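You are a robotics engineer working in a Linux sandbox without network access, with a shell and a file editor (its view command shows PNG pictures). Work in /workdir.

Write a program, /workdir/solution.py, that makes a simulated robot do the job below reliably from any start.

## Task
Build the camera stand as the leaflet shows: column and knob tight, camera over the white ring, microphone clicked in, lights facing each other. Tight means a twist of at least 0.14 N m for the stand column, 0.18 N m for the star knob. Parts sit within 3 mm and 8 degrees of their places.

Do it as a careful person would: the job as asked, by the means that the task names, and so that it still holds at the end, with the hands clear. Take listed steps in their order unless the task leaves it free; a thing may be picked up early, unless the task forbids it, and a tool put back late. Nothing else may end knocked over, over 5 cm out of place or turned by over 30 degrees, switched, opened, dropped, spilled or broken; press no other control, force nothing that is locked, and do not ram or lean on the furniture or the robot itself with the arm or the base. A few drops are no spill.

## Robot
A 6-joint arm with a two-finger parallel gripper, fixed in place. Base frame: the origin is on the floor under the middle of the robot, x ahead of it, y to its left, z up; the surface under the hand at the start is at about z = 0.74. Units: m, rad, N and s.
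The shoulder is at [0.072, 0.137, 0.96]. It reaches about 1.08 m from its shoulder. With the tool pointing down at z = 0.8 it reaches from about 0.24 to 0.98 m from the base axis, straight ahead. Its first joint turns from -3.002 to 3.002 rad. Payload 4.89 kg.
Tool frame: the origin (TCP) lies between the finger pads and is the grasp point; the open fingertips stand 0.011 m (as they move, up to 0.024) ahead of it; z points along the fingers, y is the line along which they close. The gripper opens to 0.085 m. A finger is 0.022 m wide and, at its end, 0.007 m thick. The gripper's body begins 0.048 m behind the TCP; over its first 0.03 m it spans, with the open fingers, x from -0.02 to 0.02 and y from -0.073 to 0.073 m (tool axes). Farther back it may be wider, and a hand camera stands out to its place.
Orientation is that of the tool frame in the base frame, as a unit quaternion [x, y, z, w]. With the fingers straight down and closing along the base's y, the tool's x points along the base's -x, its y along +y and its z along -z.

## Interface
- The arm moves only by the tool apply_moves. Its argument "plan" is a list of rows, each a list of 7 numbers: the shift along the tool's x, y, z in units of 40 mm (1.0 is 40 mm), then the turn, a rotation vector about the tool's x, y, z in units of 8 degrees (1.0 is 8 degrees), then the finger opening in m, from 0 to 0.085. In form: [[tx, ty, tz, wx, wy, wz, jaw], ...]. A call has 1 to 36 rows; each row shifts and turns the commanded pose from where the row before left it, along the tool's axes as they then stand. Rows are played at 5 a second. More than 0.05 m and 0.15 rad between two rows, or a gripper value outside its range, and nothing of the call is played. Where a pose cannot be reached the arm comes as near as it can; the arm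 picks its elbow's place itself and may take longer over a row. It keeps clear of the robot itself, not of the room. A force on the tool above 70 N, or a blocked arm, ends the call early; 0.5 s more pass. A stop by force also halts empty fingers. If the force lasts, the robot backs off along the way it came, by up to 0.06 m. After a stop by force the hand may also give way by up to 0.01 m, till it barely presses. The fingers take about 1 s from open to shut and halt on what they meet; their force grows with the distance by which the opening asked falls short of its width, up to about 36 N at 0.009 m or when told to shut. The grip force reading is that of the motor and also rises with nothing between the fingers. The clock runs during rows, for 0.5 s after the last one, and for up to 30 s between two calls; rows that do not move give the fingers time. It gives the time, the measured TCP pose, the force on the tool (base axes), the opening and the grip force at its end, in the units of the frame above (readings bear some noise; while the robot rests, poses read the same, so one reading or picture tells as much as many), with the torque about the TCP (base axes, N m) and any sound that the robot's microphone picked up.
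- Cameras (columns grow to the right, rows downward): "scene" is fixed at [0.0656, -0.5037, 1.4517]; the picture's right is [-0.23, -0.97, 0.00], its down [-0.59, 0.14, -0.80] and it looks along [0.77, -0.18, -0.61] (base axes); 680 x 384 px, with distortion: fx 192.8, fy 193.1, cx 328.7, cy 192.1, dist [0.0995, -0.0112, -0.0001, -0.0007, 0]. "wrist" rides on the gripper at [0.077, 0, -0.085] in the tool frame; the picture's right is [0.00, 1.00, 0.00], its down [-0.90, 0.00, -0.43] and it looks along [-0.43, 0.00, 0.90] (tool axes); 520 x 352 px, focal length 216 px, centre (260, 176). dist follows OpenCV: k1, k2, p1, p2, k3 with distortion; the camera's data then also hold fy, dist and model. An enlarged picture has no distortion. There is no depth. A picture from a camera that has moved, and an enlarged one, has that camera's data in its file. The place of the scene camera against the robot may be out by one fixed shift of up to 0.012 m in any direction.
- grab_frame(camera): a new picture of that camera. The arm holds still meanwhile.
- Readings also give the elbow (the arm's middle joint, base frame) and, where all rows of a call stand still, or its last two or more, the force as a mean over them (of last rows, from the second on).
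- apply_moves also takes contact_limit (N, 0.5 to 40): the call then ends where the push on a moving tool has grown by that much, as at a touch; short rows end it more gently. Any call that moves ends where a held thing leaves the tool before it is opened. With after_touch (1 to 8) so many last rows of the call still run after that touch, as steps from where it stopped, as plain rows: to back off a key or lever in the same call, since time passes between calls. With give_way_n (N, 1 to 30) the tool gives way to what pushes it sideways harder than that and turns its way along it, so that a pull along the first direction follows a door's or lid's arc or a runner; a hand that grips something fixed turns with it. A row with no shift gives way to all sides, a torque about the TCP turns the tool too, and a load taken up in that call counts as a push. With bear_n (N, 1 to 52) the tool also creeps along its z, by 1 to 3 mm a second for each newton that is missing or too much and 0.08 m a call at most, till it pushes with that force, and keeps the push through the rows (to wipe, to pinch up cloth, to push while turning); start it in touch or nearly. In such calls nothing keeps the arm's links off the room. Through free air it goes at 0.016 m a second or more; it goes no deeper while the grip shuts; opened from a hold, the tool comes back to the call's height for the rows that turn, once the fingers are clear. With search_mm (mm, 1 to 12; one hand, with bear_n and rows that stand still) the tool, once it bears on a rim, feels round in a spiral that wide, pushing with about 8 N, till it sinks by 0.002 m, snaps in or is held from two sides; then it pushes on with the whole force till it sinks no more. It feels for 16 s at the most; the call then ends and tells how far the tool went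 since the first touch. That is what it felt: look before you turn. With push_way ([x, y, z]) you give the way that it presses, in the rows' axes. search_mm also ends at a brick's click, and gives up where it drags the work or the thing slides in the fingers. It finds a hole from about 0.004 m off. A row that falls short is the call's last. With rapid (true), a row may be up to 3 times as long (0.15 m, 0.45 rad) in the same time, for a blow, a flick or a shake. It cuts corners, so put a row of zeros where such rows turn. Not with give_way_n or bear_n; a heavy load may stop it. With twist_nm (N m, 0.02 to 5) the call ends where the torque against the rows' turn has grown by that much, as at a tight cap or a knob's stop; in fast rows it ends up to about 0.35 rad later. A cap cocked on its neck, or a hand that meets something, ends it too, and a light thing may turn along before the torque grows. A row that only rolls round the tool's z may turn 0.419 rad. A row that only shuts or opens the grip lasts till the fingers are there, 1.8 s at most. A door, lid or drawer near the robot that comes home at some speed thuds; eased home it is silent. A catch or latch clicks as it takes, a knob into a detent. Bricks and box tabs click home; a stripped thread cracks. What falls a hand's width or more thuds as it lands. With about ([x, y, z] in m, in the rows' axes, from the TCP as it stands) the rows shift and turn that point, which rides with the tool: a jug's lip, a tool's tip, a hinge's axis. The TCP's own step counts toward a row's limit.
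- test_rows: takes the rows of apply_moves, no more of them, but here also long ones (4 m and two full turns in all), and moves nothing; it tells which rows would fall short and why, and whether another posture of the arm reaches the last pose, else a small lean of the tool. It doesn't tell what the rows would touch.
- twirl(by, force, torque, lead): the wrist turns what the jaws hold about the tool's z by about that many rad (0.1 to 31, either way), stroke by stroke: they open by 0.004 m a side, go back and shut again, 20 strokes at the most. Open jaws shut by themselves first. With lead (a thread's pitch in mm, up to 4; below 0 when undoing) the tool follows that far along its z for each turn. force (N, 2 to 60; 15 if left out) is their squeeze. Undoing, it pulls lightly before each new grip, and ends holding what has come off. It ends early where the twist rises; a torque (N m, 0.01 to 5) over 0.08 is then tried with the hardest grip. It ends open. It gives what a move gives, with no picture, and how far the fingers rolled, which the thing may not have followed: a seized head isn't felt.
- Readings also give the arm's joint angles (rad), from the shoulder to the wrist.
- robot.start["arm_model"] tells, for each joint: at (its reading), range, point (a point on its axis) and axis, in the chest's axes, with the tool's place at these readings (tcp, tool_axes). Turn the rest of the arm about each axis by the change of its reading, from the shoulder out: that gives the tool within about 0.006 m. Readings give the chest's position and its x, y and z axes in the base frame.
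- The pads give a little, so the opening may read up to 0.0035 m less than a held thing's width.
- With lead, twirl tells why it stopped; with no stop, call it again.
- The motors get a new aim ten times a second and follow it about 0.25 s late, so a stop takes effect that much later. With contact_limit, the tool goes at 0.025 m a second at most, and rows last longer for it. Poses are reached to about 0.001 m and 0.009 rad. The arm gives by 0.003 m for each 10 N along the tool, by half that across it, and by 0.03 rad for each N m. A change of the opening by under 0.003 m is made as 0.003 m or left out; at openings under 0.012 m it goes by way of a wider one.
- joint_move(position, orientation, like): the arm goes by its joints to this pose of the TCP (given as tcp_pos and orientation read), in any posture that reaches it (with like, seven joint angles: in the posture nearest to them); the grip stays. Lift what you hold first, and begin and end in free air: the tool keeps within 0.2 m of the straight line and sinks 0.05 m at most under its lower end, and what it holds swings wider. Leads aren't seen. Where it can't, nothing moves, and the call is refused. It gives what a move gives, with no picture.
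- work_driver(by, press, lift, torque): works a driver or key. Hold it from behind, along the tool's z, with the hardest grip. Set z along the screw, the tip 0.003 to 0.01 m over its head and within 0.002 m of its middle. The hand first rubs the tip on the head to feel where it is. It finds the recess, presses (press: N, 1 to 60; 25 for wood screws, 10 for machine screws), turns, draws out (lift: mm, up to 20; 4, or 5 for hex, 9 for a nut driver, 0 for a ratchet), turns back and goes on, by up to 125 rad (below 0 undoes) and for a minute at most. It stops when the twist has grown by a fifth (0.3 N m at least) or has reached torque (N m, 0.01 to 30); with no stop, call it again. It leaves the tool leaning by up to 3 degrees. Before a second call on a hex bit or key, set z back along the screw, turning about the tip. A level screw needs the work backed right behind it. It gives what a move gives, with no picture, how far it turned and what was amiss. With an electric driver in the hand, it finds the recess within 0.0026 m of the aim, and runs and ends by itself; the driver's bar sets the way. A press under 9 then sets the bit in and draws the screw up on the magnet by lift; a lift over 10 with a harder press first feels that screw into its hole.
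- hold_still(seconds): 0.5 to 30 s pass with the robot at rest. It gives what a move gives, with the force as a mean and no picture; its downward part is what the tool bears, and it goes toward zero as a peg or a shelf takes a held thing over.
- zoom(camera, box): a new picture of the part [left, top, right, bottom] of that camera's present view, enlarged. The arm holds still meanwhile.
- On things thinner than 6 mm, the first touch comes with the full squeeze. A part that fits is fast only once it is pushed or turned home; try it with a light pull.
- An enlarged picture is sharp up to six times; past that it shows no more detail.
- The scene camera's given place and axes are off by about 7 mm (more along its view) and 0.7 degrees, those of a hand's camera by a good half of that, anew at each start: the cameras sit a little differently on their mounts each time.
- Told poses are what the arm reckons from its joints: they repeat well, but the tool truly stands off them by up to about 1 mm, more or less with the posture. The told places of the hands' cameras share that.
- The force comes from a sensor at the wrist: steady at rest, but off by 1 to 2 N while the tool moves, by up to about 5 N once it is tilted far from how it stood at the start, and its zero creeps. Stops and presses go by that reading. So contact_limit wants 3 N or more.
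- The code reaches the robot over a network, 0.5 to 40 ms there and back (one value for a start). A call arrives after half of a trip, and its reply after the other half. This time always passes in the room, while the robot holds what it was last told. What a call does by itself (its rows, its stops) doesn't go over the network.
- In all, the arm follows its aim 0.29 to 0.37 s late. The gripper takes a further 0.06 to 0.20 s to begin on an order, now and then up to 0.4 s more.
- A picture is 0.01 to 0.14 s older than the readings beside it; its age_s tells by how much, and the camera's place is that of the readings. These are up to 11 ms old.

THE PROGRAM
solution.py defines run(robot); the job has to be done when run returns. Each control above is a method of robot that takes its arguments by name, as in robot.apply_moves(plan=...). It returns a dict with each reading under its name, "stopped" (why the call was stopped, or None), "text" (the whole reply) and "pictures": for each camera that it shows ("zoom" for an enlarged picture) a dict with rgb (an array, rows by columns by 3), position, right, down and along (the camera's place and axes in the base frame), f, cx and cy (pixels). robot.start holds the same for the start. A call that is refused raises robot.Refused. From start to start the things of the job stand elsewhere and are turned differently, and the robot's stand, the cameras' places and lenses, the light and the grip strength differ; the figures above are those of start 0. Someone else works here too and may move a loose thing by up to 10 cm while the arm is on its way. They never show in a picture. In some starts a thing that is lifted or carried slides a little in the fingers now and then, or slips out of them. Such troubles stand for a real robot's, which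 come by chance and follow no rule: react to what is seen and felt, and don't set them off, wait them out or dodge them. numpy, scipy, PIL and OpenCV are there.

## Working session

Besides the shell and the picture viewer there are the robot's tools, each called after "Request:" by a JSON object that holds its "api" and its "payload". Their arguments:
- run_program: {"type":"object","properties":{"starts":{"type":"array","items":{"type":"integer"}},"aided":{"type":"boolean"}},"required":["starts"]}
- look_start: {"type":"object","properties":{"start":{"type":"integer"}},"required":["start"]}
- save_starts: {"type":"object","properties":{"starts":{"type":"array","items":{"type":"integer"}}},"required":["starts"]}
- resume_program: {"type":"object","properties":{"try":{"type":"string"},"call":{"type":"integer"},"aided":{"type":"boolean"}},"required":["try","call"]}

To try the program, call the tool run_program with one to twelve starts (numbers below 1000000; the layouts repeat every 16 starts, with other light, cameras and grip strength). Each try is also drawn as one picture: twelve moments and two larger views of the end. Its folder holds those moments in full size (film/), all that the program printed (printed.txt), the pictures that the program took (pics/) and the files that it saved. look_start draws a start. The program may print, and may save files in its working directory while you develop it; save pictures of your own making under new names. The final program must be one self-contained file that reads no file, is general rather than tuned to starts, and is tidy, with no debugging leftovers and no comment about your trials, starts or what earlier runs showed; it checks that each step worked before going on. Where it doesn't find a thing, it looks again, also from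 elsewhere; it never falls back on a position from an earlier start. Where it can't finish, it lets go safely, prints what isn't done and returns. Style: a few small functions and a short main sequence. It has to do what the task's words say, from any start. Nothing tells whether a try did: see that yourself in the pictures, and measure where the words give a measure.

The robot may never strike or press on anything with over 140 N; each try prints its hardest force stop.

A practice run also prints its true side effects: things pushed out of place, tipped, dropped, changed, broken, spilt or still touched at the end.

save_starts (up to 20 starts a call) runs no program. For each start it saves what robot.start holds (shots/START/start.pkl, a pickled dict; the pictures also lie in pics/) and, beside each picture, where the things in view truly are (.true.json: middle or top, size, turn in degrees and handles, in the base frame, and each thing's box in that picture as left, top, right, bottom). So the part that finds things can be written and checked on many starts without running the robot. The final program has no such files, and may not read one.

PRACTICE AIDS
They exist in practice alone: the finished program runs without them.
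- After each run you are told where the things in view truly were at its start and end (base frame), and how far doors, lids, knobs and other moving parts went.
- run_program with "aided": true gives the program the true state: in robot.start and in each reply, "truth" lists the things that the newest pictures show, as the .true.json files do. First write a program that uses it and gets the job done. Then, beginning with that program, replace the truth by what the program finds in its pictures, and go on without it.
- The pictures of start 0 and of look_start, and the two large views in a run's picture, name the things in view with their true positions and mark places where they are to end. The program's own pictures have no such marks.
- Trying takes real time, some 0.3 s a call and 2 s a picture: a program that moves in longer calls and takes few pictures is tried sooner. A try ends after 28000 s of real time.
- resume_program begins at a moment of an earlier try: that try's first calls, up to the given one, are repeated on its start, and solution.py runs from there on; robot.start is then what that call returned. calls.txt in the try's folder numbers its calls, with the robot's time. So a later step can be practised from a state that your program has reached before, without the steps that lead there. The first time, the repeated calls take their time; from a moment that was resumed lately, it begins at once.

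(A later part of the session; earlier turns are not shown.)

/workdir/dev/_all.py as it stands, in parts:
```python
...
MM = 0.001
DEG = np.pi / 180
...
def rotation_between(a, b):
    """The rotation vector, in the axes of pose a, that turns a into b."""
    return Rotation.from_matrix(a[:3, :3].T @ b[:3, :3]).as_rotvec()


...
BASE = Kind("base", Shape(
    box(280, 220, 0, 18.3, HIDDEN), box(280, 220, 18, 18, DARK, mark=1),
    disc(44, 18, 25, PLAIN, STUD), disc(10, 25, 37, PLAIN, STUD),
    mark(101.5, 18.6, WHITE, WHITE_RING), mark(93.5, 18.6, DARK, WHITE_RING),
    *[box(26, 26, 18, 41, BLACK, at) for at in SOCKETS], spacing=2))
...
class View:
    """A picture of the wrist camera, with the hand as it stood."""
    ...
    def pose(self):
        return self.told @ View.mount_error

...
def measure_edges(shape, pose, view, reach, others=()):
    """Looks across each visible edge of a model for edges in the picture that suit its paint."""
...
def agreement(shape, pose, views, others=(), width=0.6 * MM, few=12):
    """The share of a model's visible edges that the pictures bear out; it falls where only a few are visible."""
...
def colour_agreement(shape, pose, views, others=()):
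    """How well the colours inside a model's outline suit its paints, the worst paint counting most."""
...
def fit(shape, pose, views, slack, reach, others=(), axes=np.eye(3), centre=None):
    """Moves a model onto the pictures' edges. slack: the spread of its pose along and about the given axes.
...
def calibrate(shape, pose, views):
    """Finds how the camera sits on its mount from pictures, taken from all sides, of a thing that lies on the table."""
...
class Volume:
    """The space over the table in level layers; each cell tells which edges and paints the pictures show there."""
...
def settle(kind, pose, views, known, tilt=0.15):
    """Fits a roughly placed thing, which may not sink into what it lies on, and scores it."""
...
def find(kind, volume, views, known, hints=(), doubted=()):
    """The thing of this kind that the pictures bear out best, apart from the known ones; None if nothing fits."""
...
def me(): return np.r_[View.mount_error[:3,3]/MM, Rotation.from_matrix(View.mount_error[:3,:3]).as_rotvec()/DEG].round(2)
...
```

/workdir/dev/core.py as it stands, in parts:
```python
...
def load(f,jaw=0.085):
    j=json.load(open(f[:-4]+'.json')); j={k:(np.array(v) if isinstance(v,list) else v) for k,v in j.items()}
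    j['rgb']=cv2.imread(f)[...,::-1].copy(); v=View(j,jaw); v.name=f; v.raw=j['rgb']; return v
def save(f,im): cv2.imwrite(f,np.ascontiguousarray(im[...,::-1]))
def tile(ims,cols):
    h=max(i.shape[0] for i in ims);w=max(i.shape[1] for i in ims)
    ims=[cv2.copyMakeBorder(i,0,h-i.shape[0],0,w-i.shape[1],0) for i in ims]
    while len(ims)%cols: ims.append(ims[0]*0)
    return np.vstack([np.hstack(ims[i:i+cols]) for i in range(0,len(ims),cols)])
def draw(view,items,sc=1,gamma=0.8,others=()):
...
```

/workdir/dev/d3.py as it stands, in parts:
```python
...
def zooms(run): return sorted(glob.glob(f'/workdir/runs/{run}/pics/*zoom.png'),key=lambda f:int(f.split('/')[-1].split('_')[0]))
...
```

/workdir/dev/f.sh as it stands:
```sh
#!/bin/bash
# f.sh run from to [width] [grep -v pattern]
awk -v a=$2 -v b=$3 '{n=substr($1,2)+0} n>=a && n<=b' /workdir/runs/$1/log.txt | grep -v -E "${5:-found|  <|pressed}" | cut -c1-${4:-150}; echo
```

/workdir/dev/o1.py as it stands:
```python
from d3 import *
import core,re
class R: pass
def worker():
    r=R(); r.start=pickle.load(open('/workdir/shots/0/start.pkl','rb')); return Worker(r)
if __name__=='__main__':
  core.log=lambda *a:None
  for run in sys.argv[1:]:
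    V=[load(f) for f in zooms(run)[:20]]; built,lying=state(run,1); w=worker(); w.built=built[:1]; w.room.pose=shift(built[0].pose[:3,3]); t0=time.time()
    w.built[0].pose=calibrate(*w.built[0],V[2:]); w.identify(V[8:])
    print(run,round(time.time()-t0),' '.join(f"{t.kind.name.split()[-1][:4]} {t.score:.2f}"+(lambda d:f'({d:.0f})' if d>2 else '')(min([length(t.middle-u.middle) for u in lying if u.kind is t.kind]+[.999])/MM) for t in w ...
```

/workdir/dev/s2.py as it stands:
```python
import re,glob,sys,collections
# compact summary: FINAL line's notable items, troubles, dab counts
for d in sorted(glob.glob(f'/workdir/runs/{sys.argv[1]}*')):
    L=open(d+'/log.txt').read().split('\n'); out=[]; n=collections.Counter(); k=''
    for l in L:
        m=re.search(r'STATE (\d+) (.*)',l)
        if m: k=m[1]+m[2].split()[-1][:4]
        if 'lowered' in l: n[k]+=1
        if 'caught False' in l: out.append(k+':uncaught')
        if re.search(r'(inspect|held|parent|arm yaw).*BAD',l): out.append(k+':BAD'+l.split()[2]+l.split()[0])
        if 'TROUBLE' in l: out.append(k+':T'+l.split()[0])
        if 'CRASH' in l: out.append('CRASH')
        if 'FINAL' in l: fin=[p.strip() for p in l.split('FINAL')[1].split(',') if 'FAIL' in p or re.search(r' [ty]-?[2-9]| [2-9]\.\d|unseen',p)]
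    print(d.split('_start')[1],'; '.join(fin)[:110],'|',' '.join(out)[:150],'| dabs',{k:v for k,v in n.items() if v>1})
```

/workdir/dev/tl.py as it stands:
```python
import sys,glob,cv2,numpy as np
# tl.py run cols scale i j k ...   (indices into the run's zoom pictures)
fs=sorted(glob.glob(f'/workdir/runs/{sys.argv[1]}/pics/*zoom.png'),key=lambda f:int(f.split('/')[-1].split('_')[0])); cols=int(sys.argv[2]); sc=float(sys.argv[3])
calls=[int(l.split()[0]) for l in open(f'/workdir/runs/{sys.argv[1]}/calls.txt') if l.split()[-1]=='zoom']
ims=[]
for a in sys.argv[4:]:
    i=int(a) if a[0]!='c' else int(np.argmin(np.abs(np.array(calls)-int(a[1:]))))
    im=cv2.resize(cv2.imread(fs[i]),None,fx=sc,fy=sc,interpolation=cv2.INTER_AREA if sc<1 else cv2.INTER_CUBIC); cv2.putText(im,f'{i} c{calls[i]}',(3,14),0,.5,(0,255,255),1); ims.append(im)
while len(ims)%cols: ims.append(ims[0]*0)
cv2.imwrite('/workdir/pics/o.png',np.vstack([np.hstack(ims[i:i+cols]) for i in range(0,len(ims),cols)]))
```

Request:
{"api": "run_program", "payload": {"starts": [126,127,128,129,130,131,133,135,138,139], "aided": true}}

```text
start 126: the program ran to its end; ended at 3220 s after 1407 calls; force stops 0; side effects: rig lamp1 on the floor; picture: runs/037_start126/film.png
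truly, at the start (base frame, m): camera stand base middle [0.599, -0.13, 0.76], turned -92.0 degrees; stop collar middle [0.787, 0.231, 0.753], turned -108.0 degrees; camera arm middle [0.67, -0.579, 0.764], turned 120.0 degrees; brass washer middle [0.648, 0.085, 0.752], turned -18.0 degrees; counterweight middle [0.486, -0.408, 0.759], turned -179.0 degrees; cube camera middle [0.725, -0.437, 0.77], turned -50.0 degrees; lamp post middle [0.728, 0.24, 0.798], turned -90.0 degrees; film light middle [0.669, 0.182, 0.776], turned 150.0 degrees; lamp post middle [0.728, 0.18, 0.798], turned -90.0 degrees; film light middle [0.584, 0.346, 0.754], turned -1.0 degrees; stand column middle [0.595, 0.114, 0.763], turned 173.0 degrees; star knob middle [0.587, -0.367, 0.763], turned -111.0 degrees; microphone middle [0.691, -0.366, 0.759], turned 69.0 degrees; white parts board middle [0.613, 0.16, 0.754], turned -90.0 degrees; blue napkin middle [0.648, 0.483, 0.759], its own corners [[0.75, 0.535, 0.741], [0.693, 0.442, 0.741], [0.688, 0.427, 0.749], [0.573, 0.583, 0.743]], 25% lying open
truly, at the end (base frame, m): camera stand base middle [0.599, -0.13, 0.76], turned -92.0 degrees; stop collar middle [0.668, -0.132, 0.903], turned -114.0 degrees; camera arm middle [0.641, -0.131, 0.928], turned -92.0 degrees; brass washer middle [0.669, -0.132, 0.933], turned -69.0 degrees; counterweight middle [0.738, -0.134, 0.936], turned -92.0 degrees; cube camera middle [0.555, -0.129, 0.929], turned -2.0 degrees; lamp post middle [0.557, -0.013, 0.809], turned -92.0 degrees; film light middle [0.55, -0.242, 0.871], turned 178.0 degrees; lamp post middle [0.55, -0.243, 0.809], turned -92.0 degrees; film light middle [0.314, 0.135, 0.014], turned -117.0 degrees; stand column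 middle [0.669, -0.132, 0.857], turned 151.0 degrees; star knob middle [0.669, -0.132, 0.953], turned -140.0 degrees; microphone middle [0.609, -0.13, 0.958], turned 47.0 degrees
truly, parts that move: door turns from 0 (shut) to 100 (open) degrees: 0 at the start, 0 to 0 on the way, 0 at the end
Trouble: the brass washer slipped out of the fingers.
Trouble: the microphone slipped out of the fingers.
Trouble: the microphone doesn't sit in the fingers as it should.
Trouble: the microphone doesn't sit in the fingers as it should.
Trouble: the film light slipped out of the fingers.
Trouble: the film light didn't go into its place.
Trouble: the arm was stopped on its way: stopped in row 5: the held thing left the tool; the commanded pose is now the measured one.
Trouble: the film light slipped out of the fingers.
Trouble: the film light is nowhere to be seen.
Trouble: the film light is nowhere to be seen.
Trouble: the film light is not where it was.
Trouble: the film light is not where it was.
Trouble: the film light is nowhere to be seen.
Trouble: the film light is not where it was.

start 127: the program ran to its end; ended at 2250 s after 1000 calls; force stops 0; side effects: none; picture: runs/037_start127/film.png
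truly, at the start (base frame, m): camera stand base middle [0.654, -0.064, 0.76], turned 178.0 degrees; stop collar middle [0.737, 0.357, 0.748], turned 63.0 degrees; camera arm middle [0.765, -0.517, 0.765], turned -64.0 degrees; brass washer middle [0.879, 0.289, 0.75], turned 28.0 degrees; counterweight middle [0.565, -0.396, 0.759], turned 173.0 degrees; cube camera middle [0.764, -0.292, 0.77], turned -42.0 degrees; lamp post middle [0.823, 0.287, 0.798], turned -90.0 degrees; film light middle [0.716, 0.191, 0.776], turned 165.0 degrees; lamp post middle [0.823, 0.227, 0.798], turned -90.0 degrees; film light middle [0.71, 0.286, 0.776], turned 74.0 degrees; stand column middle [0.928, 0.383, 0.755], turned -65.0 degrees; star knob middle [0.698, -0.347, 0.763], turned -1.0 degrees; microphone middle [0.825, -0.399, 0.759], turned -120.0 degrees; door middle [0.2, 0.722, 0.999], turned to 0.0 degrees (shut 0.0, open 100.0)
truly, at the end (base frame, m): camera stand base middle [0.654, -0.064, 0.76], turned 177.0 degrees; stop collar middle [0.651, -0.134, 0.903], turned 155.0 degrees; camera arm middle [0.652, -0.107, 0.928], turned 177.0 degrees; brass washer middle [0.651, -0.135, 0.933], turned 63.0 degrees; counterweight middle [0.647, -0.204, 0.936], turned -159.0 degrees; cube camera middle [0.656, -0.02, 0.929], turned -3.0 degrees; lamp post middle [0.541, -0.015, 0.809], turned 177.0 degrees; film light middle [0.542, -0.015, 0.871], turned 87.0 degrees; lamp post middle [0.77, -0.024, 0.809], turned 88.0 degrees; film light middle [0.769, -0.024, 0.871], turned -92.0 degrees; stand column middle [0.651, -0.134, 0.857], turned 127.0 degrees; star knob middle [0.651, -0.134, 0.953], turned 42.0 degrees; microphone middle [0.653, -0.075, 0.958], turned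 132.0 degrees
truly, parts that move: door turns from 0 (shut) to 100 (open) degrees: 0 at the start, 0 to 0 on the way, 0 at the end
Trouble: the stand column slipped out of the fingers.
Trouble: the stand column is not where it was.
Trouble: the camera arm slipped out of the fingers.
Trouble: the brass washer slipped out of the fingers.
Trouble: the lamp post slipped out of the fingers.
Trouble: the lamp post slipped out of the fingers.

start 128: the program ran to its end; ended at 2208 s after 999 calls; force stops 0; side effects: none; picture: runs/037_start128/film.png
truly, at the start (base frame, m): camera stand base middle [0.679, -0.032, 0.76], turned -89.0 degrees; stop collar middle [0.745, 0.22, 0.756], turned -70.0 degrees; camera arm middle [0.781, -0.473, 0.764], turned 127.0 degrees; brass washer middle [0.663, 0.364, 0.752], turned 53.0 degrees; counterweight middle [0.587, -0.415, 0.759], turned 12.0 degrees; cube camera middle [0.804, -0.336, 0.77], turned -7.0 degrees; lamp post middle [0.828, 0.34, 0.798], turned -90.0 degrees; film light middle [0.653, 0.266, 0.776], turned -117.0 degrees; lamp post middle [0.828, 0.28, 0.798], turned -90.0 degrees; film light middle [0.898, 0.185, 0.768], turned -42.0 degrees; stand column middle [0.711, 0.358, 0.763], turned -1.0 degrees; star knob middle [0.641, -0.337, 0.763], turned -18.0 degrees; microphone middle [0.795, -0.247, 0.759], turned 95.0 degrees
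truly, at the end (base frame, m): camera stand base middle [0.679, -0.032, 0.76], turned -89.0 degrees; stop collar middle [0.749, -0.031, 0.903], turned 6.0 degrees; camera arm middle [0.722, -0.032, 0.928], turned -90.0 degrees; brass washer middle [0.749, -0.032, 0.933], turned -55.0 degrees; counterweight middle [0.82, -0.031, 0.936], turned 42.0 degrees; cube camera middle [0.634, -0.032, 0.929], turned 0.0 degrees; lamp post middle [0.633, 0.083, 0.809], turned -89.0 degrees; film light middle [0.636, -0.146, 0.871], turned -179.0 degrees; lamp post middle [0.636, -0.147, 0.809], turned -89.0 degrees; film light middle [0.633, 0.082, 0.871], turned 1.0 degrees; stand column middle [0.749, -0.031, 0.857], turned -108.0 degrees; star knob middle [0.749, -0.031, 0.953], turned -26.0 degrees; microphone middle [0.689, -0.032, 0.958], turned -28.0 degrees
truly, parts that move: door lever turns from 0 (shut) to 40 (open) degrees: -0 at the start, -0 to -0 on the way, -0 at the end
Trouble: the stand column slipped out of the fingers.
Trouble: the camera arm slipped out of the fingers.
Trouble: the brass washer slipped out of the fingers.
Trouble: the star knob slipped out of the fingers.
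Trouble: the microphone slipped out of the fingers.
Trouble: the film light slipped out of the fingers.

start 129: the program ran to its end; ended at 2359 s after 1036 calls; force stops 0; side effects: none; picture: runs/037_start129/film.png
truly, at the start (base frame, m): camera stand base middle [0.58, -0.139, 0.76], turned -83.0 degrees; stop collar middle [0.796, 0.074, 0.748], turned 54.0 degrees; camera arm middle [0.624, -0.599, 0.763], turned 10.0 degrees; brass washer middle [0.661, 0.113, 0.752], turned -32.0 degrees; counterweight middle [0.47, -0.434, 0.759], turned 113.0 degrees; cube camera middle [0.801, -0.352, 0.764], turned 69.0 degrees; lamp post middle [0.728, 0.24, 0.798], turned -90.0 degrees; film light middle [0.674, 0.246, 0.776], turned 159.0 degrees; lamp post middle [0.728, 0.18, 0.798], turned -90.0 degrees; film light middle [0.525, 0.269, 0.776], turned -121.0 degrees; stand column middle [0.574, 0.163, 0.763], turned -3.0 degrees; star knob middle [0.526, -0.344, 0.763], turned -154.0 degrees; microphone middle [0.701, -0.388, 0.759], turned -177.0 degrees; cream parts board middle [0.613, -0.44, 0.75], turned -90.0 degrees
truly, at the end (base frame, m): camera stand base middle [0.581, -0.139, 0.76], turned -83.0 degrees; stop collar middle [0.65, -0.131, 0.903], turned 47.0 degrees; camera arm middle [0.623, -0.134, 0.928], turned -84.0 degrees; brass washer middle [0.651, -0.131, 0.933], turned 33.0 degrees; counterweight middle [0.72, -0.123, 0.936], turned -106.0 degrees; cube camera middle [0.536, -0.144, 0.929], turned -84.0 degrees; lamp post middle [0.549, -0.259, 0.809], turned -83.0 degrees; film light middle [0.549, -0.259, 0.871], turned -173.0 degrees; lamp post middle [0.522, -0.031, 0.809], turned -83.0 degrees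; film light middle [0.522, -0.032, 0.871], turned 7.0 degrees; stand column middle [0.65, -0.131, 0.857], turned -35.0 degrees; star knob middle [0.65, -0.131, 0.953], turned -154.0 degrees; microphone middle [0.591, -0.138, 0.958], turned 15.0 degrees
Trouble: the star knob slipped out of the fingers.
Trouble: the fingers missed the star knob.
Trouble: the star knob slipped out of the fingers.
Trouble: the counterweight slipped out of the fingers.
Trouble: the cube camera slipped out of the fingers.
Trouble: the film light slipped out of the fingers.

start 130: the program ran to its end; ended at 3225 s after 1408 calls; force stops 0; side effects: none; picture: runs/037_start130/film.png
truly, at the start (base frame, m): camera stand base middle [0.622, -0.193, 0.76], turned -87.0 degrees; stop collar middle [0.589, 0.04, 0.756], turned 8.0 degrees; camera arm middle [0.665, -0.56, 0.765], turned -90.0 degrees; brass washer middle [0.688, 0.245, 0.751], turned 91.0 degrees; counterweight middle [0.632, -0.631, 0.756], turned 94.0 degrees; cube camera middle [0.703, -0.474, 0.77], turned 120.0 degrees; lamp post middle [0.778, 0.19, 0.798], turned -90.0 degrees; film light middle [0.676, 0.126, 0.776], turned 58.0 degrees; lamp post middle [0.778, 0.13, 0.798], turned -90.0 degrees; film light middle [0.71, 0.042, 0.776], turned 82.0 degrees; stand column middle [0.61, 0.098, 0.763], turned 117.0 degrees; star knob middle [0.563, -0.442, 0.763], turned 61.0 degrees; microphone middle [0.798, -0.506, 0.759], turned 33.0 degrees
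truly, at the end (base frame, m): camera stand base middle [0.624, -0.193, 0.76], turned -87.0 degrees; stop collar middle [0.694, -0.19, 0.903], turned 100.0 degrees; camera arm middle [0.666, -0.191, 0.928], turned -87.0 degrees; brass washer middle [0.694, -0.19, 0.933], turned -11.0 degrees; counterweight middle [0.764, -0.187, 0.936], turned 156.0 degrees; cube camera middle [0.579, -0.196, 0.929], turned -177.0 degrees; lamp post middle [0.585, -0.311, 0.809], turned 3.0 degrees; film light middle [0.675, 0.127, 0.776], turned 57.0 degrees; lamp post middle [0.729, 0.118, 0.755], turned 151.0 degrees; film light middle [0.7, 0.047, 0.776], turned 118.0 degrees; stand column middle [0.693, -0.19, 0.857], turned 6.0 degrees; star knob middle [0.693, -0.19, 0.953], turned -26.0 degrees; microphone middle [0.634, -0.193, 0.958], turned -45.0 degrees
Trouble: the stop collar slipped out of the fingers.
Trouble: the stop collar slipped out of the fingers.
Trouble: the stop collar slipped out of the fingers.
Trouble: the camera arm slipped out of the fingers.
Trouble: the counterweight slipped out of the fingers.
Trouble: there is no clear way for the hand.
Trouble: the lamp post slipped out of the fingers.
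Trouble: the lamp post is not where it was.
Trouble: the lamp post is not where it was.
Trouble: the lamp post is not where it was.
Trouble: the lamp post is not where it was.
Trouble: the lamp post is not where it was.
Trouble: the lamp post is not where it was.
Trouble: the lamp post is not where it was.

start 131: the program ran to its end; ended at 143 s after 64 calls; force stops 0; side effects: none; picture: runs/037_start131/film.png
truly, at the start (base frame, m): camera stand base middle [0.576, -0.135, 0.76], turned -89.0 degrees; stop collar middle [0.67, 0.133, 0.756], turned 38.0 degrees; camera arm middle [0.616, -0.585, 0.762], turned 101.0 degrees; brass washer middle [0.788, 0.242, 0.749], turned -119.0 degrees; counterweight middle [0.553, -0.445, 0.759], turned -23.0 degrees; cube camera middle [0.726, -0.405, 0.77], turned 1.0 degrees; lamp post middle [0.728, 0.24, 0.798], turned -90.0 degrees; film light middle [0.674, 0.283, 0.776], turned -62.0 degrees; lamp post middle [0.728, 0.18, 0.798], turned -90.0 degrees; film light middle [0.523, 0.287, 0.776], turned 161.0 degrees; stand column middle [0.625, 0.215, 0.763], turned -28.0 degrees; star knob middle [0.537, -0.352, 0.763], turned -175.0 degrees; microphone middle [0.89, -0.358, 0.751], turned 178.0 degrees; white parts board middle [0.613, 0.16, 0.754], turned -90.0 degrees
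truly, at the end (base frame, m): camera stand base middle [0.576, -0.135, 0.76], turned -89.0 degrees; stop collar middle [0.67, 0.133, 0.756], turned 38.0 degrees; camera arm middle [0.616, -0.585, 0.762], turned 101.0 degrees; brass washer middle [0.788, 0.242, 0.749], turned -119.0 degrees; counterweight middle [0.553, -0.445, 0.759], turned -23.0 degrees; cube camera middle [0.726, -0.405, 0.77], turned 1.0 degrees; lamp post middle [0.728, 0.24, 0.798], turned -90.0 degrees; film light middle [0.674, 0.283, 0.776], turned -62.0 degrees; lamp post middle [0.728, 0.18, 0.798], turned -90.0 degrees; film light middle [0.523, 0.287, 0.776], turned 161.0 degrees; stand column middle [0.625, 0.215, 0.763], turned -28.0 degrees; star knob middle [0.537, -0.352, 0.763], turned -175.0 degrees; microphone middle [0.89, -0.358, 0.751], turned 178.0 degrees

start 133: the program ran to its end; ended at 2480 s after 1210 calls; force stops 0; side effects: none; picture: runs/037_start133/film.png
truly, at the start (base frame, m): camera stand base middle [0.655, -0.043, 0.76], turned -87.0 degrees; stop collar middle [0.719, 0.235, 0.756], turned -123.0 degrees; camera arm middle [0.665, -0.41, 0.765], turned -90.0 degrees; brass washer middle [0.664, 0.249, 0.752], turned -30.0 degrees; counterweight middle [0.623, -0.3, 0.759], turned 95.0 degrees; cube camera middle [0.7, -0.315, 0.77], turned -78.0 degrees; lamp post middle [0.792, 0.359, 0.798], turned -97.0 degrees; film light middle [0.818, 0.205, 0.776], turned -65.0 degrees; lamp post middle [0.785, 0.299, 0.798], turned -97.0 degrees; film light middle [0.721, 0.38, 0.776], turned 30.0 degrees; stand column middle [0.613, 0.274, 0.763], turned 133.0 degrees; star knob middle [0.554, -0.261, 0.763], turned 26.0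 degrees; microphone middle [0.897, -0.205, 0.751], turned 35.0 degrees; white parts board middle [0.669, 0.293, 0.754], turned -97.0 degrees
truly, at the end (base frame, m): camera stand base middle [0.66, -0.046, 0.76], turned -89.0 degrees; stop collar middle [0.73, -0.045, 0.903], turned -61.0 degrees; camera arm middle [0.703, -0.046, 0.928], turned -88.0 degrees; brass washer middle [0.73, -0.045, 0.933], turned -136.0 degrees; counterweight middle [0.8, -0.042, 0.936], turned 111.0 degrees; cube camera middle [0.616, -0.049, 0.929], turned -88.0 degrees; lamp post middle [0.613, 0.068, 0.809], turned -89.0 degrees; film light middle [0.618, -0.161, 0.871], turned -179.0 degrees; lamp post middle [0.618, -0.162, 0.809], turned -89.0 degrees; film light middle [0.613, 0.067, 0.871], turned 1.0 degrees; stand column middle [0.73, -0.045, 0.857], turned 79.0 degrees; star knob middle [0.73, -0.045, 0.953], turned 150.0 degrees; microphone middle [0.67, -0.047, 0.958], turned 34.0 degrees
truly, parts that move: door lever turns from 0 (shut) to 40 (open) degrees: -0 at the start, -0 to -0 on the way, -0 at the end
Trouble: the stand column slipped out of the fingers.
Trouble: the stop collar slipped out of the fingers.
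Trouble: the brass washer slipped out of the fingers.
Trouble: the brass washer doesn't sit in its place.
Trouble: the star knob slipped out of the fingers.
Trouble: the star knob didn't go into its place.
Trouble: the film light slipped out of the fingers.

start 135: the program ran to its end; ended at 2747 s after 1257 calls; force stops 3, the hardest at 96 N; side effects: none; picture: runs/037_start135/film.png
truly, at the start (base frame, m): camera stand base middle [0.538, -0.186, 0.76], turned 95.0 degrees; stop collar middle [0.66, 0.04, 0.756], turned 136.0 degrees; camera arm middle [0.609, -0.594, 0.765], turned -156.0 degrees; brass washer middle [0.792, 0.151, 0.748], turned 48.0 degrees; counterweight middle [0.441, -0.463, 0.751], turned 167.0 degrees; cube camera middle [0.756, -0.456, 0.77], turned -27.0 degrees; lamp post middle [0.728, 0.19, 0.798], turned -90.0 degrees; film light middle [0.669, 0.166, 0.776], turned -141.0 degrees; lamp post middle [0.728, 0.13, 0.798], turned -90.0 degrees; film light middle [0.553, 0.2, 0.776], turned 171.0 degrees; stand column middle [0.768, 0.044, 0.763], turned 26.0 degrees; star knob middle [0.501, -0.398, 0.763], turned -55.0 degrees; microphone middle [0.781, -0.399, 0.759], turned -11.0 degrees; white parts board middle [0.613, 0.11, 0.754], turned -90.0 degrees
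truly, at the end (base frame, m): camera stand base middle [0.531, -0.189, 0.76], turned 92.0 degrees; stop collar middle [0.461, -0.192, 0.903], turned 145.0 degrees; camera arm middle [0.489, -0.19, 0.928], turned 92.0 degrees; brass washer middle [0.461, -0.192, 0.933], turned 34.0 degrees; counterweight middle [0.392, -0.195, 0.936], turned -11.0 degrees; cube camera middle [0.577, -0.186, 0.929], turned 2.0 degrees; lamp post middle [0.581, -0.302, 0.809], turned -88.0 degrees; film light middle [0.581, -0.301, 0.871], turned -177.0 degrees; lamp post middle [0.571, -0.073, 0.809], turned -88.0 degrees; film light middle [0.571, -0.073, 0.871], turned 2.0 degrees; stand column middle [0.462, -0.192, 0.857], turned 46.0 degrees; star knob middle [0.462, -0.192, 0.953], turned -103.0 degrees; microphone middle [0.521, -0.189, 0.958], turned 9.0 degrees
Trouble: the arm was stopped on its way: stopped in row 4: the force on the tool passed its limit at 80 N (the readings are from after the stop); the commanded pose is now the measured one.
Trouble: the arm was stopped on its way: stopped in row 4: the force on the tool passed its limit at 96 N (the readings are from after the stop); the commanded pose is now the measured one.
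Trouble: the arm was stopped on its way: stopped in row 27: the force on the tool passed its limit at 85 N (the readings are from after the stop); the commanded pose is now the measured one.
Trouble: the stand column didn't go into its place.
Trouble: the stand column is not where it was.
Trouble: the camera arm slipped out of the fingers.
Trouble: the film light slipped out of the fingers.
Trouble: the film light didn't go into its place.
Trouble: the film light is not where it was.

start 138: the program ran to its end; ended at 3276 s after 1415 calls; force stops 0; side effects: none; picture: runs/037_start138/film.png
truly, at the start (base frame, m): camera stand base middle [0.75, -0.14, 0.76], turned -93.0 degrees; stop collar middle [0.943, 0.181, 0.752], turned -139.0 degrees; camera arm middle [0.818, -0.576, 0.764], turned 89.0 degrees; brass washer middle [0.731, 0.116, 0.752], turned -118.0 degrees; counterweight middle [0.752, -0.435, 0.759], turned 111.0 degrees; cube camera middle [0.895, -0.439, 0.77], turned -10.0 degrees; lamp post middle [0.878, 0.24, 0.798], turned -90.0 degrees; film light middle [0.782, 0.27, 0.776], turned 28.0 degrees; lamp post middle [0.878, 0.18, 0.798], turned -90.0 degrees; film light middle [0.925, 0.277, 0.776], turned 112.0 degrees; stand column middle [0.665, 0.178, 0.763], turned 70.0 degrees; star knob middle [0.644, -0.386, 0.763], turned 140.0 degrees; microphone middle [0.817, -0.369, 0.759], turned 7.0 degrees; white parts board middle [0.763, 0.16, 0.754], turned -90.0 degrees
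truly, at the end (base frame, m): camera stand base middle [0.75, -0.14, 0.76], turned -93.0 degrees; stop collar middle [0.82, -0.143, 0.903], turned -68.0 degrees; camera arm middle [0.793, -0.142, 0.928], turned -93.0 degrees; brass washer middle [0.82, -0.144, 0.933], turned -116.0 degrees; counterweight middle [0.891, -0.148, 0.936], turned 138.0 degrees; cube camera middle [0.706, -0.138, 0.929], turned -3.0 degrees; lamp post middle [0.699, -0.252, 0.809], turned -3.0 degrees; film light middle [0.707, -0.363, 0.762], turned 135.0 degrees; lamp post middle [0.712, -0.023, 0.809], turned -3.0 degrees; film light middle [0.699, -0.252, 0.871], turned 177.0 degrees; stand column middle [0.82, -0.144, 0.857], turned 178.0 degrees; star knob middle [0.82, -0.144, 0.953], turned 93.0 degrees; microphone middle [0.76, -0.141, 0.958], turned 143.0 degrees
truly, parts that move: door lever turns from 0 (shut) to 40 (open) degrees: -0 at the start, -0 to -0 on the way, -0 at the end
Trouble: the stop collar slipped out of the fingers.
Trouble: the camera arm slipped out of the fingers.
Trouble: the star knob slipped out of the fingers.
Trouble: the star knob slipped out of the fingers.
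Trouble: the fingers missed the star knob.
Trouble: the cube camera slipped out of the fingers.
Trouble: the lamp post slipped out of the fingers.
Trouble: the lamp post can't be gripped where it lies.
Trouble: the lamp post can't be gripped where it lies.
Trouble: the film light slipped out of the fingers.
Trouble: the film light slipped out of the fingers.

start 139: the program ran to its end; ended at 2694 s after 1192 calls; force stops 0; side effects: none; picture: runs/037_start139/film.png
truly, at the start (base frame, m): camera stand base middle [0.695, -0.189, 0.76], turned -95.0 degrees; stop collar middle [0.694, 0.054, 0.756], turned -77.0 degrees; camera arm middle [0.737, -0.646, 0.763], turned 119.0 degrees; brass washer middle [0.688, 0.257, 0.744], turned -66.0 degrees; counterweight middle [0.677, -0.455, 0.759], turned 116.0 degrees; cube camera middle [0.807, -0.484, 0.77], turned 178.0 degrees; lamp post middle [0.828, 0.19, 0.798], turned -90.0 degrees; film light middle [0.864, 0.306, 0.767], turned 159.0 degrees; lamp post middle [0.828, 0.13, 0.798], turned -90.0 degrees; film light middle [0.655, 0.119, 0.776], turned -76.0 degrees; stand column middle [0.776, 0.191, 0.763], turned 70.0 degrees; star knob middle [0.709, -0.529, 0.763], turned 115.0 degrees; microphone middle [0.871, -0.493, 0.759], turned 146.0 degrees; white parts board middle [0.713, 0.11, 0.754], turned -90.0 degrees; blue napkin middle [0.748, 0.433, 0.759], its own corners [[0.85, 0.484, 0.741], [0.793, 0.392, 0.741], [0.788, 0.377, 0.749], [0.673, 0.533, 0.743]], 25% lying open
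truly, at the end (base frame, m): camera stand base middle [0.695, -0.189, 0.76], turned -95.0 degrees; stop collar middle [0.765, -0.195, 0.903], turned -72.0 degrees; camera arm middle [0.738, -0.193, 0.928], turned -95.0 degrees; brass washer middle [0.765, -0.195, 0.933], turned -15.0 degrees; counterweight middle [0.835, -0.201, 0.936], turned 142.0 degrees; cube camera middle [0.651, -0.186, 0.929], turned 175.0 degrees; lamp post middle [0.66, -0.071, 0.809], turned -5.0 degrees; film light middle [0.66, -0.072, 0.871], turned -5.0 degrees; lamp post middle [0.64, -0.3, 0.809], turned -5.0 degrees; film light middle [0.64, -0.299, 0.871], turned 175.0 degrees; stand column middle [0.765, -0.195, 0.857], turned -124.0 degrees; star knob middle [0.765, -0.195, 0.953], turned -53.0 degrees; microphone middle [0.705, -0.191, 0.958], turned -123.0 degrees
Trouble: the camera arm slipped out of the fingers.
Trouble: the fingers missed the brass washer.
Trouble: the brass washer slipped out of the fingers.
Trouble: the star knob slipped out of the fingers.
Trouble: the cube camera slipped out of the fingers.
Trouble: the lamp post slipped out of the fingers.
Trouble: the film light slipped out of the fingers.
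Trouble: the film light slipped out of the fingers.
```

```bash
cd /workdir; python3 dev/s2.py 037; tail -22 runs/037_start131/log.txt | cut -c1-200; dev/f.sh 037_start135 55 260 220
```

```text
126 washer 1.4 t180 FAIL; camera 2.3; light 228.7 y180 FAIL | 4wash:T[234 4wash:BADinspect[294 4wash:BADheld[313 4wash:BADinspect[326 8micr:T[498 8micr:BADheld[564 8micr:T[564 8micr:BADheld[568 8micr:BADheld[605  | dabs {'8micr': 19, '12ligh': 23}
127  | 1colu:T[73 1colu:BADinspect[135 1colu:T[135 3arm:T[307 4wash:T[435 9post:T[693 10post:T[811 | dabs {}
128 washer 2.3; counterweight 2.2 | 1colu:T[73 3arm:T[267 4wash:T[364 5knob:T[470 8micr:T[692 11ligh:T[865 | dabs {}
129 washer 2.1 | 5knob:T[263 5knob:BADinspect[319 5knob:T[325 5knob:T[418 6coun:T[564 7came:T[666 12ligh:T[924 | dabs {}
130 post 230.0 FAIL; light 387.3 dz-95.5 y-65 FAIL; light 204.6 dz-95.5 y115 FAIL | 2coll:T[132 2coll:T[194 2coll:T[254 3arm:T[355 6coun:T[604 6coun:T[670 9post:T[843 9post:BADinspect[909 9post:T[909 9post:BADinspect[981 9post:T[981 1 | dabs {}
131 column 361.9 dz-94.5 t89 FAIL; collar 305.4 dz-147.0 FAIL; arm 480.5 dz-166.0 y-170 t10 FAIL; washer 441.9 dz- | CRASH | dabs {}
133 camera 2.3 | 1colu:T[73 2coll:T[207 4wash:T[352 4wash:BADparent[436 4wash:T[455 5knob:T[541 5knob:T[695 12ligh:T[1098 | dabs {'4wash': 2, '5knob': 24}
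135  | 1colu:T[84 1colu:T[124 1colu:T[163 1colu:BADheld[210 1colu:T[283 1colu:BADheld[286 1colu:BADinspect[313 1colu:T[313 3arm:T[485 11ligh:T[889 12ligh:BAD | dabs {'1colu': 24, '12ligh': 26}
138 post 0.8 t180 FAIL; light 228.3 y-180 FAIL | 2coll:T[148 3arm:T[275 5knob:T[450 5knob:T[516 5knob:T[577 7came:T[772 9post:T[944 10post:T[1036 10post:T[1094 10post:BADheld[1167 10post:BADinspect[1 | dabs {'11ligh': 6}
139  | 3arm:T[188 4wash:T[278 4wash:T[352 5knob:T[436 7came:T[646 10post:T[852 12ligh:T[999 12ligh:T[1064 | dabs {'12ligh': 8}
[24 49s] calibrated [ 0.576 -0.135  0.74 ] [0.565 0.484 0.587 0.565 0.682 0.663] [-1.3 -2.2 -7.3 -0.   0.  -0.3]
[57 119s] recalibrated [-1.4 -2.1 -7.   0.   0.1 -0.3]
[57 119s] CRASH Traceback (most recent call last):
  File "solution.py", line 1662, in run
    try: body(w)
         ~~~~^^^
  File "solution.py", line 1682, in body
    build(w)
    ~~~~~^^^
  File "solution.py", line 1565, in build
    worker.take_stock()
    ~~~~~~~~~~~~~~~~~^^
  File "solution.py", line 1122, in take_stock
    self.identify(wide)
    ~~~~~~~~~~~~~^^^^^^
  File "solution.py", line 1129, in identify
    raise Lost("the base is not where it was")
<run_path>.Lost: the base is not where it was

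[64 143s] FINAL column 361.9 dz-94.5 t89 FAIL, collar 305.4 dz-147.0 FAIL, arm 480.5 dz-166.0 y-170 t10 FAIL, washer 441.9 dz-184.5 t21 FAIL, knob 309.4 dz-190.0 FAIL, counterweight 394.5 dz-177.0 FAI
[64 143s] END 14 s cpu
[58 116s] recalibrated [ 1.4  2.1  3.  -0.2  0.1 -0.1]
[58 116s] base base 0.66 err [-0.3  0.9  0. ] tilt 0v0 yaw 0.6
[58 116s] ===== STATE 1 stand column
[59 148s] grip stand column 1.59 direct 1.59 lean 45 stop None
[71 168s] inspect stand column 0.64 err [-0.6  0.2  0.3] tilt 84v84 [ 0.205 -0.642  0.827]
[71 168s] grip stand column 1.48 direct 1.48 lean 45 stop None
[74 175s] grasped 0.028 0.028 [-0.65  0.06  0.71] [-0.491 -0.04  -0.09 ]
[80 186s] DROP stand column [ 0.507 -0.127  0.929]
[84 192s] TROUBLE the arm was stopped on its way: stopped in row 4: the force on the tool passed its limit at 80 N (the readings are from after the stop); the commanded pose is now the measured one
[119 260s] base base 0.66 err [-0.5  1.1  0. ] tilt 0v0 yaw 0.5
[124 303s] TROUBLE the arm was stopped on its way: stopped in row 4: the force on the tool passed its limit at 96 N (the readings are from after the stop); the commanded pose is now the measured one
[161 374s] base base 0.66 err [-0.3  1.   0. ] tilt 0v0 yaw 0.5
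[163 411s] TROUBLE the arm was stopped on its way: stopped in row 27: the force on the tool passed its limit at 85 N (the readings are from after the stop); the commanded pose is now the measured one
[198 480s] base base 0.66 err [-0.3  0.9  0. ] tilt 0v0 yaw 0.6
[209 529s] parent base 0.75 err [0.3 0.9 0. ] tilt 0v0 yaw 0.6 [ 0.611 -0.064 -0.575] -0.0
[210 529s] held stand column 0.36 err [42.8 -6.9 37.6] tilt 17v42 BAD 6 [0.15 0.15 0.36] [-10.3  -0.1  11.7] [ 0.2 17.2  0.1]
[213 534s] trimmed [-0.   0.  20.6]
[214 536s] lowered [ 0.2 -0.1 20.5] [ 1.1 -0.2 -1.4] 0
[216 542s] searched [ 3.2 -0.5 18.8] [ 2.2 -0.5  1.1]
[219 546s] lowered [-2.7 -0.5 20.3] [ 1.8 -0.8 -1.8] 0
[222 551s] lowered [ 1.7 -0.4 20.1] [ 0.3 -0.4 -2.3] 0
[225 556s] lowered [-1.4 -1.9 19.9] [ 0.9 -0.3 -2. ] 0
[228 560s] lowered [-0.4  1.1 19.9] [ 1.6  0.  -1.8] 0
[231 565s] lowered [ 0.4 -2.3 19.8] [ 1.  -0.1 -2.1] 0
[234 570s] lowered [ 0.8  0.9 19. ] [ 1.3 -0.2 -1.5] 0
[237 574s] lowered [-2.9 -0.5 19.3] [ 1.7 -0.6 -1.3] 0
[240 579s] lowered [ 2.5 -1.4 19.2] [ 1.6 -0.4 -1.7] 0
[243 584s] lowered [-2.4 -1.4 18.9] [ 1.4 -0.3 -2. ] 0
[246 589s] lowered [-2.1  1.8 19.2] [ 1.1 -0.3 -1.9] 0
[249 593s] lowered [ 2.1 -3.1 18.4] [ 1.1 -0.3 -1.9] 0
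[252 598s] lowered [ 2.5  0.5 18.8] [ 0.8 -0.3 -1.9] 0
[255 603s] lowered [-4.1 -0.8 18.8] [ 1.2 -0.2 -1.8] 0
[258 607s] lowered [-3.8  1.2 18.5] [ 1.1  0.2 -1.8] 0
```

```bash
cd /workdir/dev; head -3 ../runs/037_start131/log.txt; cat > k10.py <<'E'
from b1 import *
run='037_start131'
V=[load(z) for z in zooms(run)[:20]]; View.mount_error=np.eye(4); print(len(zooms(run)))
b=find(BASE,Volume(V[:2],(0.68,-0.1),(0.42,0.6)),V[:2],[]); print(b.score)
calibrate(*b,V[2:6]); b.pose=calibrate(*b,V[2:8]); print(me()); b.pose=calibrate(*b,V[2:]); print(me(),b.pose[:3,3])
print([round(float(agreement(*b,[v],(),.8*MM)),2) for v in V]); t=settle(BASE,b.pose,V[8:],[]); print(t.score,colour_agreement(*t,V[8:]))
save('/workdir/pics/o.png',tile([draw(V[k],[b],1,1) for k in (2,3,4,6,9,10,14,15,18)],3))
E
python3 k10.py
```

```text
[24 49s] calibrated [ 0.576 -0.135  0.74 ] [0.565 0.484 0.587 0.565 0.682 0.663] [-1.3 -2.2 -7.3 -0.   0.  -0.3]
[57 119s] recalibrated [-1.4 -2.1 -7.   0.   0.1 -0.3]
[57 119s] CRASH Traceback (most recent call last):
21
0.46691217541103547
[-1.2818 -2.2438 -7.278  -0.0318  0.0249 -0.2718]
[-1.4205 -2.1377 -7.0192  0.0017  0.0558 -0.2795] [ 0.5764 -0.1348  0.74  ]
[0.47, 0.51, 0.58, 0.49, 0.61, 0.58, 0.74, 0.72, 0.08, 0.45, 0.53, 0.54, 0.01, 0.0, 0.49, 0.48, 0.33, 0.0, 0.0, 0.0]
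0.16020281972812683 0.8225306011879674
```

View /workdir/pics/o.png

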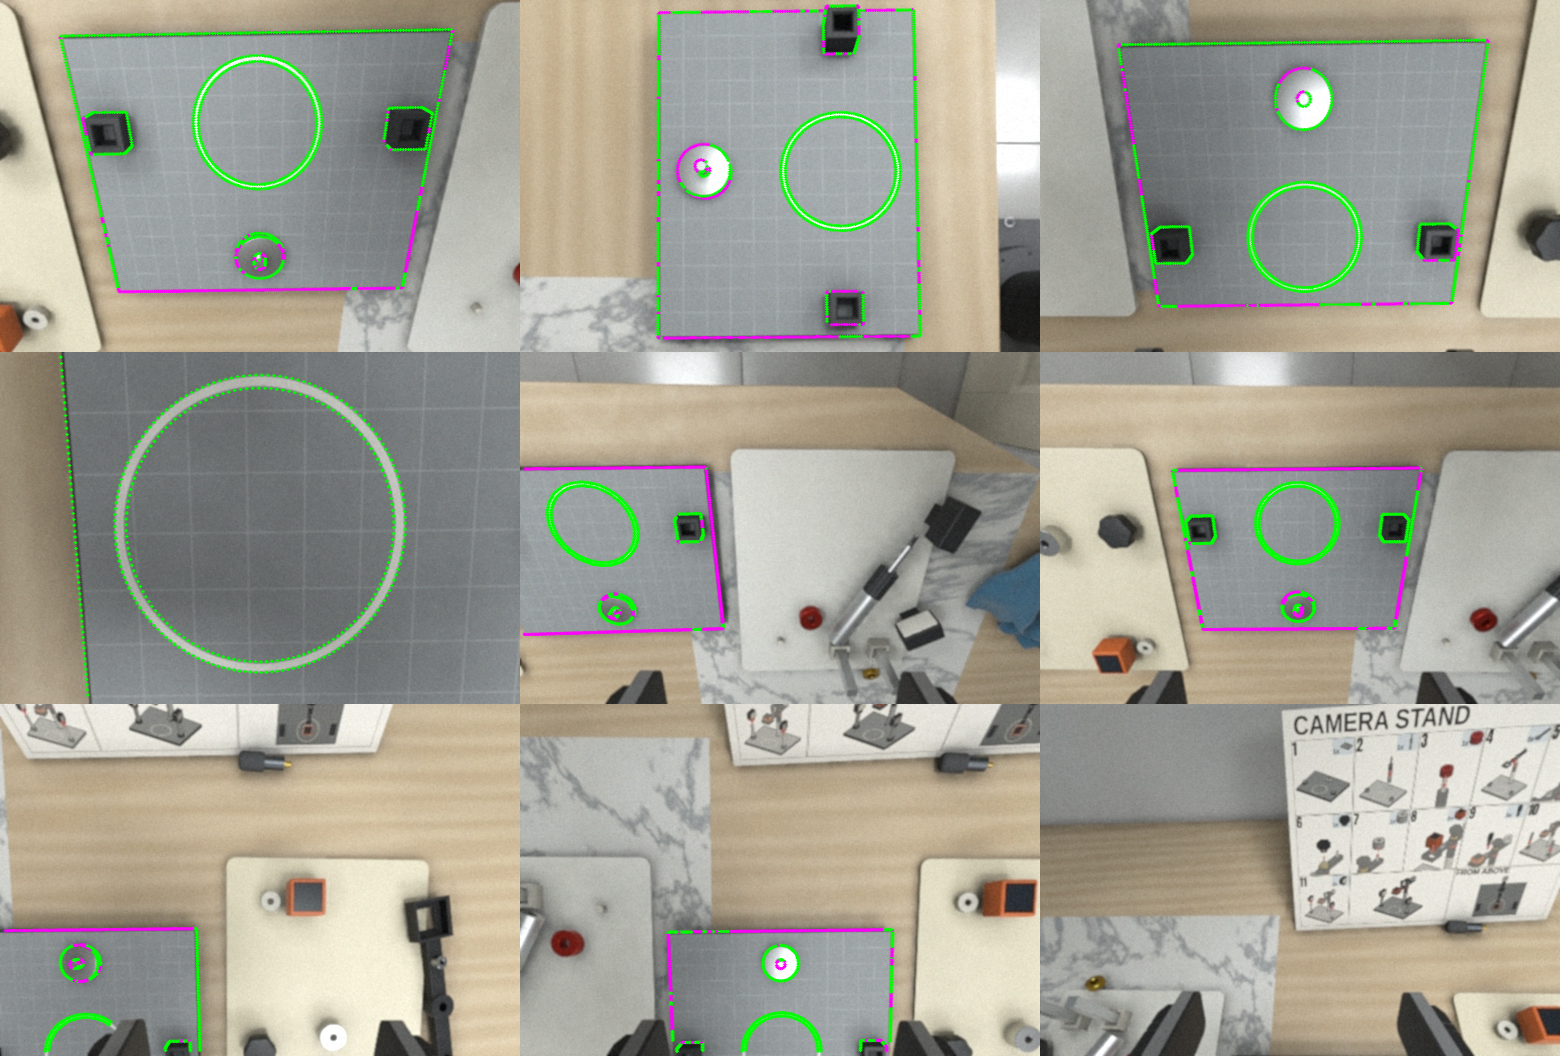

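```bash
cd /workdir/dev; cat >> k10.py <<'E'
print((t.pose-b.pose)[:3,3]/MM,rotation_between(b.pose,t.pose)/DEG,agreement(*b,V[8:],(),.8*MM,600*BASE.shape.radius))
for r in (1.2,2,3,4,5,7,10):
    p=fit(BASE.shape,b.pose,V[8:],[5*MM,5*MM,1e-5,1e-4,1e-4,.05],r*MM); print(r,(p-b.pose)[:3,3]/MM,rotation_between(b.pose,p)[2]/DEG,agreement(BASE.shape,p,V[8:],(),.8*MM))
for v in V[8:]:
    e=measure_edges(*b,v,3*MM); print(None if e is None else (len(e.points),np.median(e.pixel).round(4),np.bincount(e.groups).tolist()))
E
python3 k10.py
```

```text
21
0.46691217541103547
[-1.2818 -2.2438 -7.278  -0.0318  0.0249 -0.2718]
[-1.4205 -2.1377 -7.0192  0.0017  0.0558 -0.2795] [ 0.5764 -0.1348  0.74  ]
[0.47, 0.51, 0.58, 0.49, 0.61, 0.58, 0.74, 0.72, 0.08, 0.45, 0.53, 0.54, 0.01, 0.0, 0.49, 0.48, 0.33, 0.0, 0.0, 0.0]
0.16020281972812683 0.8225306011879674
[-1.478  -6.4521  0.    ] [ 0.      0.0001 -0.0835] 0.48844919414964477
1.2 [-0.6442 -0.061   0.0001] -0.31295870029272715 0.5154858607858209
2 [-0.6435 -0.0986  0.0001] -0.3409325664992324 0.5150135863010566
3 [-0.6398 -0.0987  0.0001] -0.3375905071868402 0.5150798553951517
4 [-0.6407 -0.0992  0.0001] -0.3382442422758207 0.515089206818508
5 [-0.6406 -0.0994  0.0001] -0.33893863200862545 0.5150528067093012
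7 [-1.478  -6.4521  0.    ] -0.08352247318102847 0.1762235743440144
10 [-1.5179 -6.4581  0.    ] -0.08263392756516091 0.1762663749340986
(68, np.float64(0.0011), [0, 0, 0, 0, 0, 0, 0, 0, 0, 0, 0, 0, 0, 0, 0, 18, 50])
(859, np.float64(0.0012), [0, 0, 0, 49, 49, 6, 11, 10, 12, 0, 0, 0, 26, 26, 16, 238, 111, 0, 80, 79, 0, 72, 74])
(1090, np.float64(0.0012), [0, 0, 0, 51, 46, 6, 12, 10, 12, 26, 26, 22, 26, 26, 22, 280, 220, 0, 80, 79, 0, 72, 74])
(862, np.float64(0.0012), [0, 0, 0, 50, 48, 6, 12, 10, 12, 26, 26, 15, 0, 0, 0, 241, 111, 0, 80, 79, 0, 72, 74])
(83, np.float64(0.0011), [0, 0, 0, 0, 0, 0, 0, 0, 0, 0, 0, 0, 0, 0, 0, 21, 62])
(11, np.float64(0.0009), [0, 0, 0, 0, 0, 0, 0, 0, 0, 0, 0, 0, 0, 0, 0, 0, 11])
(465, np.float64(0.0012), [0, 0, 0, 44, 52, 6, 11, 10, 12, 13, 9, 11, 0, 0, 0, 114, 78, 0, 37, 18, 0, 34, 16])
(586, np.float64(0.0012), [0, 0, 0, 34, 35, 0, 9, 7, 0, 13, 10, 11, 13, 8, 11, 140, 142, 0, 40, 40, 0, 36, 37])
(328, np.float64(0.0012), [0, 0, 0, 28, 46, 3, 11, 11, 12, 0, 0, 0, 0, 0, 0, 134, 83])
None
None
None
```

```bash
cd /workdir; dev/f.sh 037_start135 74 215 260 "found|lowered"; dev/f.sh 037_start135 280 330 200 "found|lowered"; cd dev; python3 tl.py 037_start135 4 .75 c88 c100 c128 c140 c167 c210 c286 c313
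```

```text
[74 175s] grasped 0.028 0.028 [-0.65  0.06  0.71] [-0.491 -0.04  -0.09 ]
[80 186s] DROP stand column [ 0.507 -0.127  0.929]
[83 191s]   < {} force: [1.2, 4.4, 6.5] | mean force: [-0.28, 0.23, 78.79] | stops so far: 1, the hardest at 80 N | stopped in row 4: the force on the tool passed its limit at 80 N (the readings are from after the stop); the commanded pose is now the measured 
[84 192s] TROUBLE the arm was stopped on its way: stopped in row 4: the force on the tool passed its limit at 80 N (the readings are from after the stop); the commanded pose is now the measured one
[119 260s] base base 0.66 err [-0.5  1.1  0. ] tilt 0v0 yaw 0.5
[123 301s]   < {} force: [0.5, 0.9, -2.2] | stops so far: 2, the hardest at 96 N | stopped in row 4: the force on the tool passed its limit at 96 N (the readings are from after the stop); the commanded pose is now the measured one
[124 303s] TROUBLE the arm was stopped on its way: stopped in row 4: the force on the tool passed its limit at 96 N (the readings are from after the stop); the commanded pose is now the measured one
[161 374s] base base 0.66 err [-0.3  1.   0. ] tilt 0v0 yaw 0.5
[162 410s]   < {} force: [1.9, -0.8, 3.6] | stops so far: 3, the hardest at 96 N | stopped in row 27: the force on the tool passed its limit at 85 N (the readings are from after the stop); the commanded pose is now the measured one
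[163 411s] TROUBLE the arm was stopped on its way: stopped in row 27: the force on the tool passed its limit at 85 N (the readings are from after the stop); the commanded pose is now the measured one
[198 480s] base base 0.66 err [-0.3  0.9  0. ] tilt 0v0 yaw 0.6
[209 529s] parent base 0.75 err [0.3 0.9 0. ] tilt 0v0 yaw 0.6 [ 0.611 -0.064 -0.575] -0.0
[210 529s] held stand column 0.36 err [42.8 -6.9 37.6] tilt 17v42 BAD 6 [0.15 0.15 0.36] [-10.3  -0.1  11.7] [ 0.2 17.2  0.1]
[213 534s] trimmed [-0.   0.  20.6]
[215 541s]   < {'bear_n': 9, 'give_way_n': 2} force: [2.9, 0.1, 5.3] | mean force: [3.5, -0.6, 5.51] | stops so far: 3, the hardest at 96 N
[215 541s] pressed [ 3.5 -0.6  5.5]

[283 648s] TROUBLE the stand column didn't go into its place
[286 655s] held stand column 0.39 err [-29.9 -29.8  39.9] tilt 1v43 BAD 0 [0.39 0.41 0.42] [ 0.098 -0.345  0.12 ] [-0.183  0.474 -0.086]
[289 662s] set down [ 0.6  0.6 -7.8] [0.72 0.08 0.63]
[292 669s] grip stand column 0.15 direct 0.15 lean 0 stop None
[303 683s] first sight stand column 0.12 err [-47.6 -13.9 103.6] tilt 172v88 BAD
[313 699s] inspect stand column 0.15 err [-45.  -15.4 101.4] tilt 173v88 BAD [ 8.6 -5.7 32.4]
[313 699s] TROUBLE the stand column is not where it was
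```

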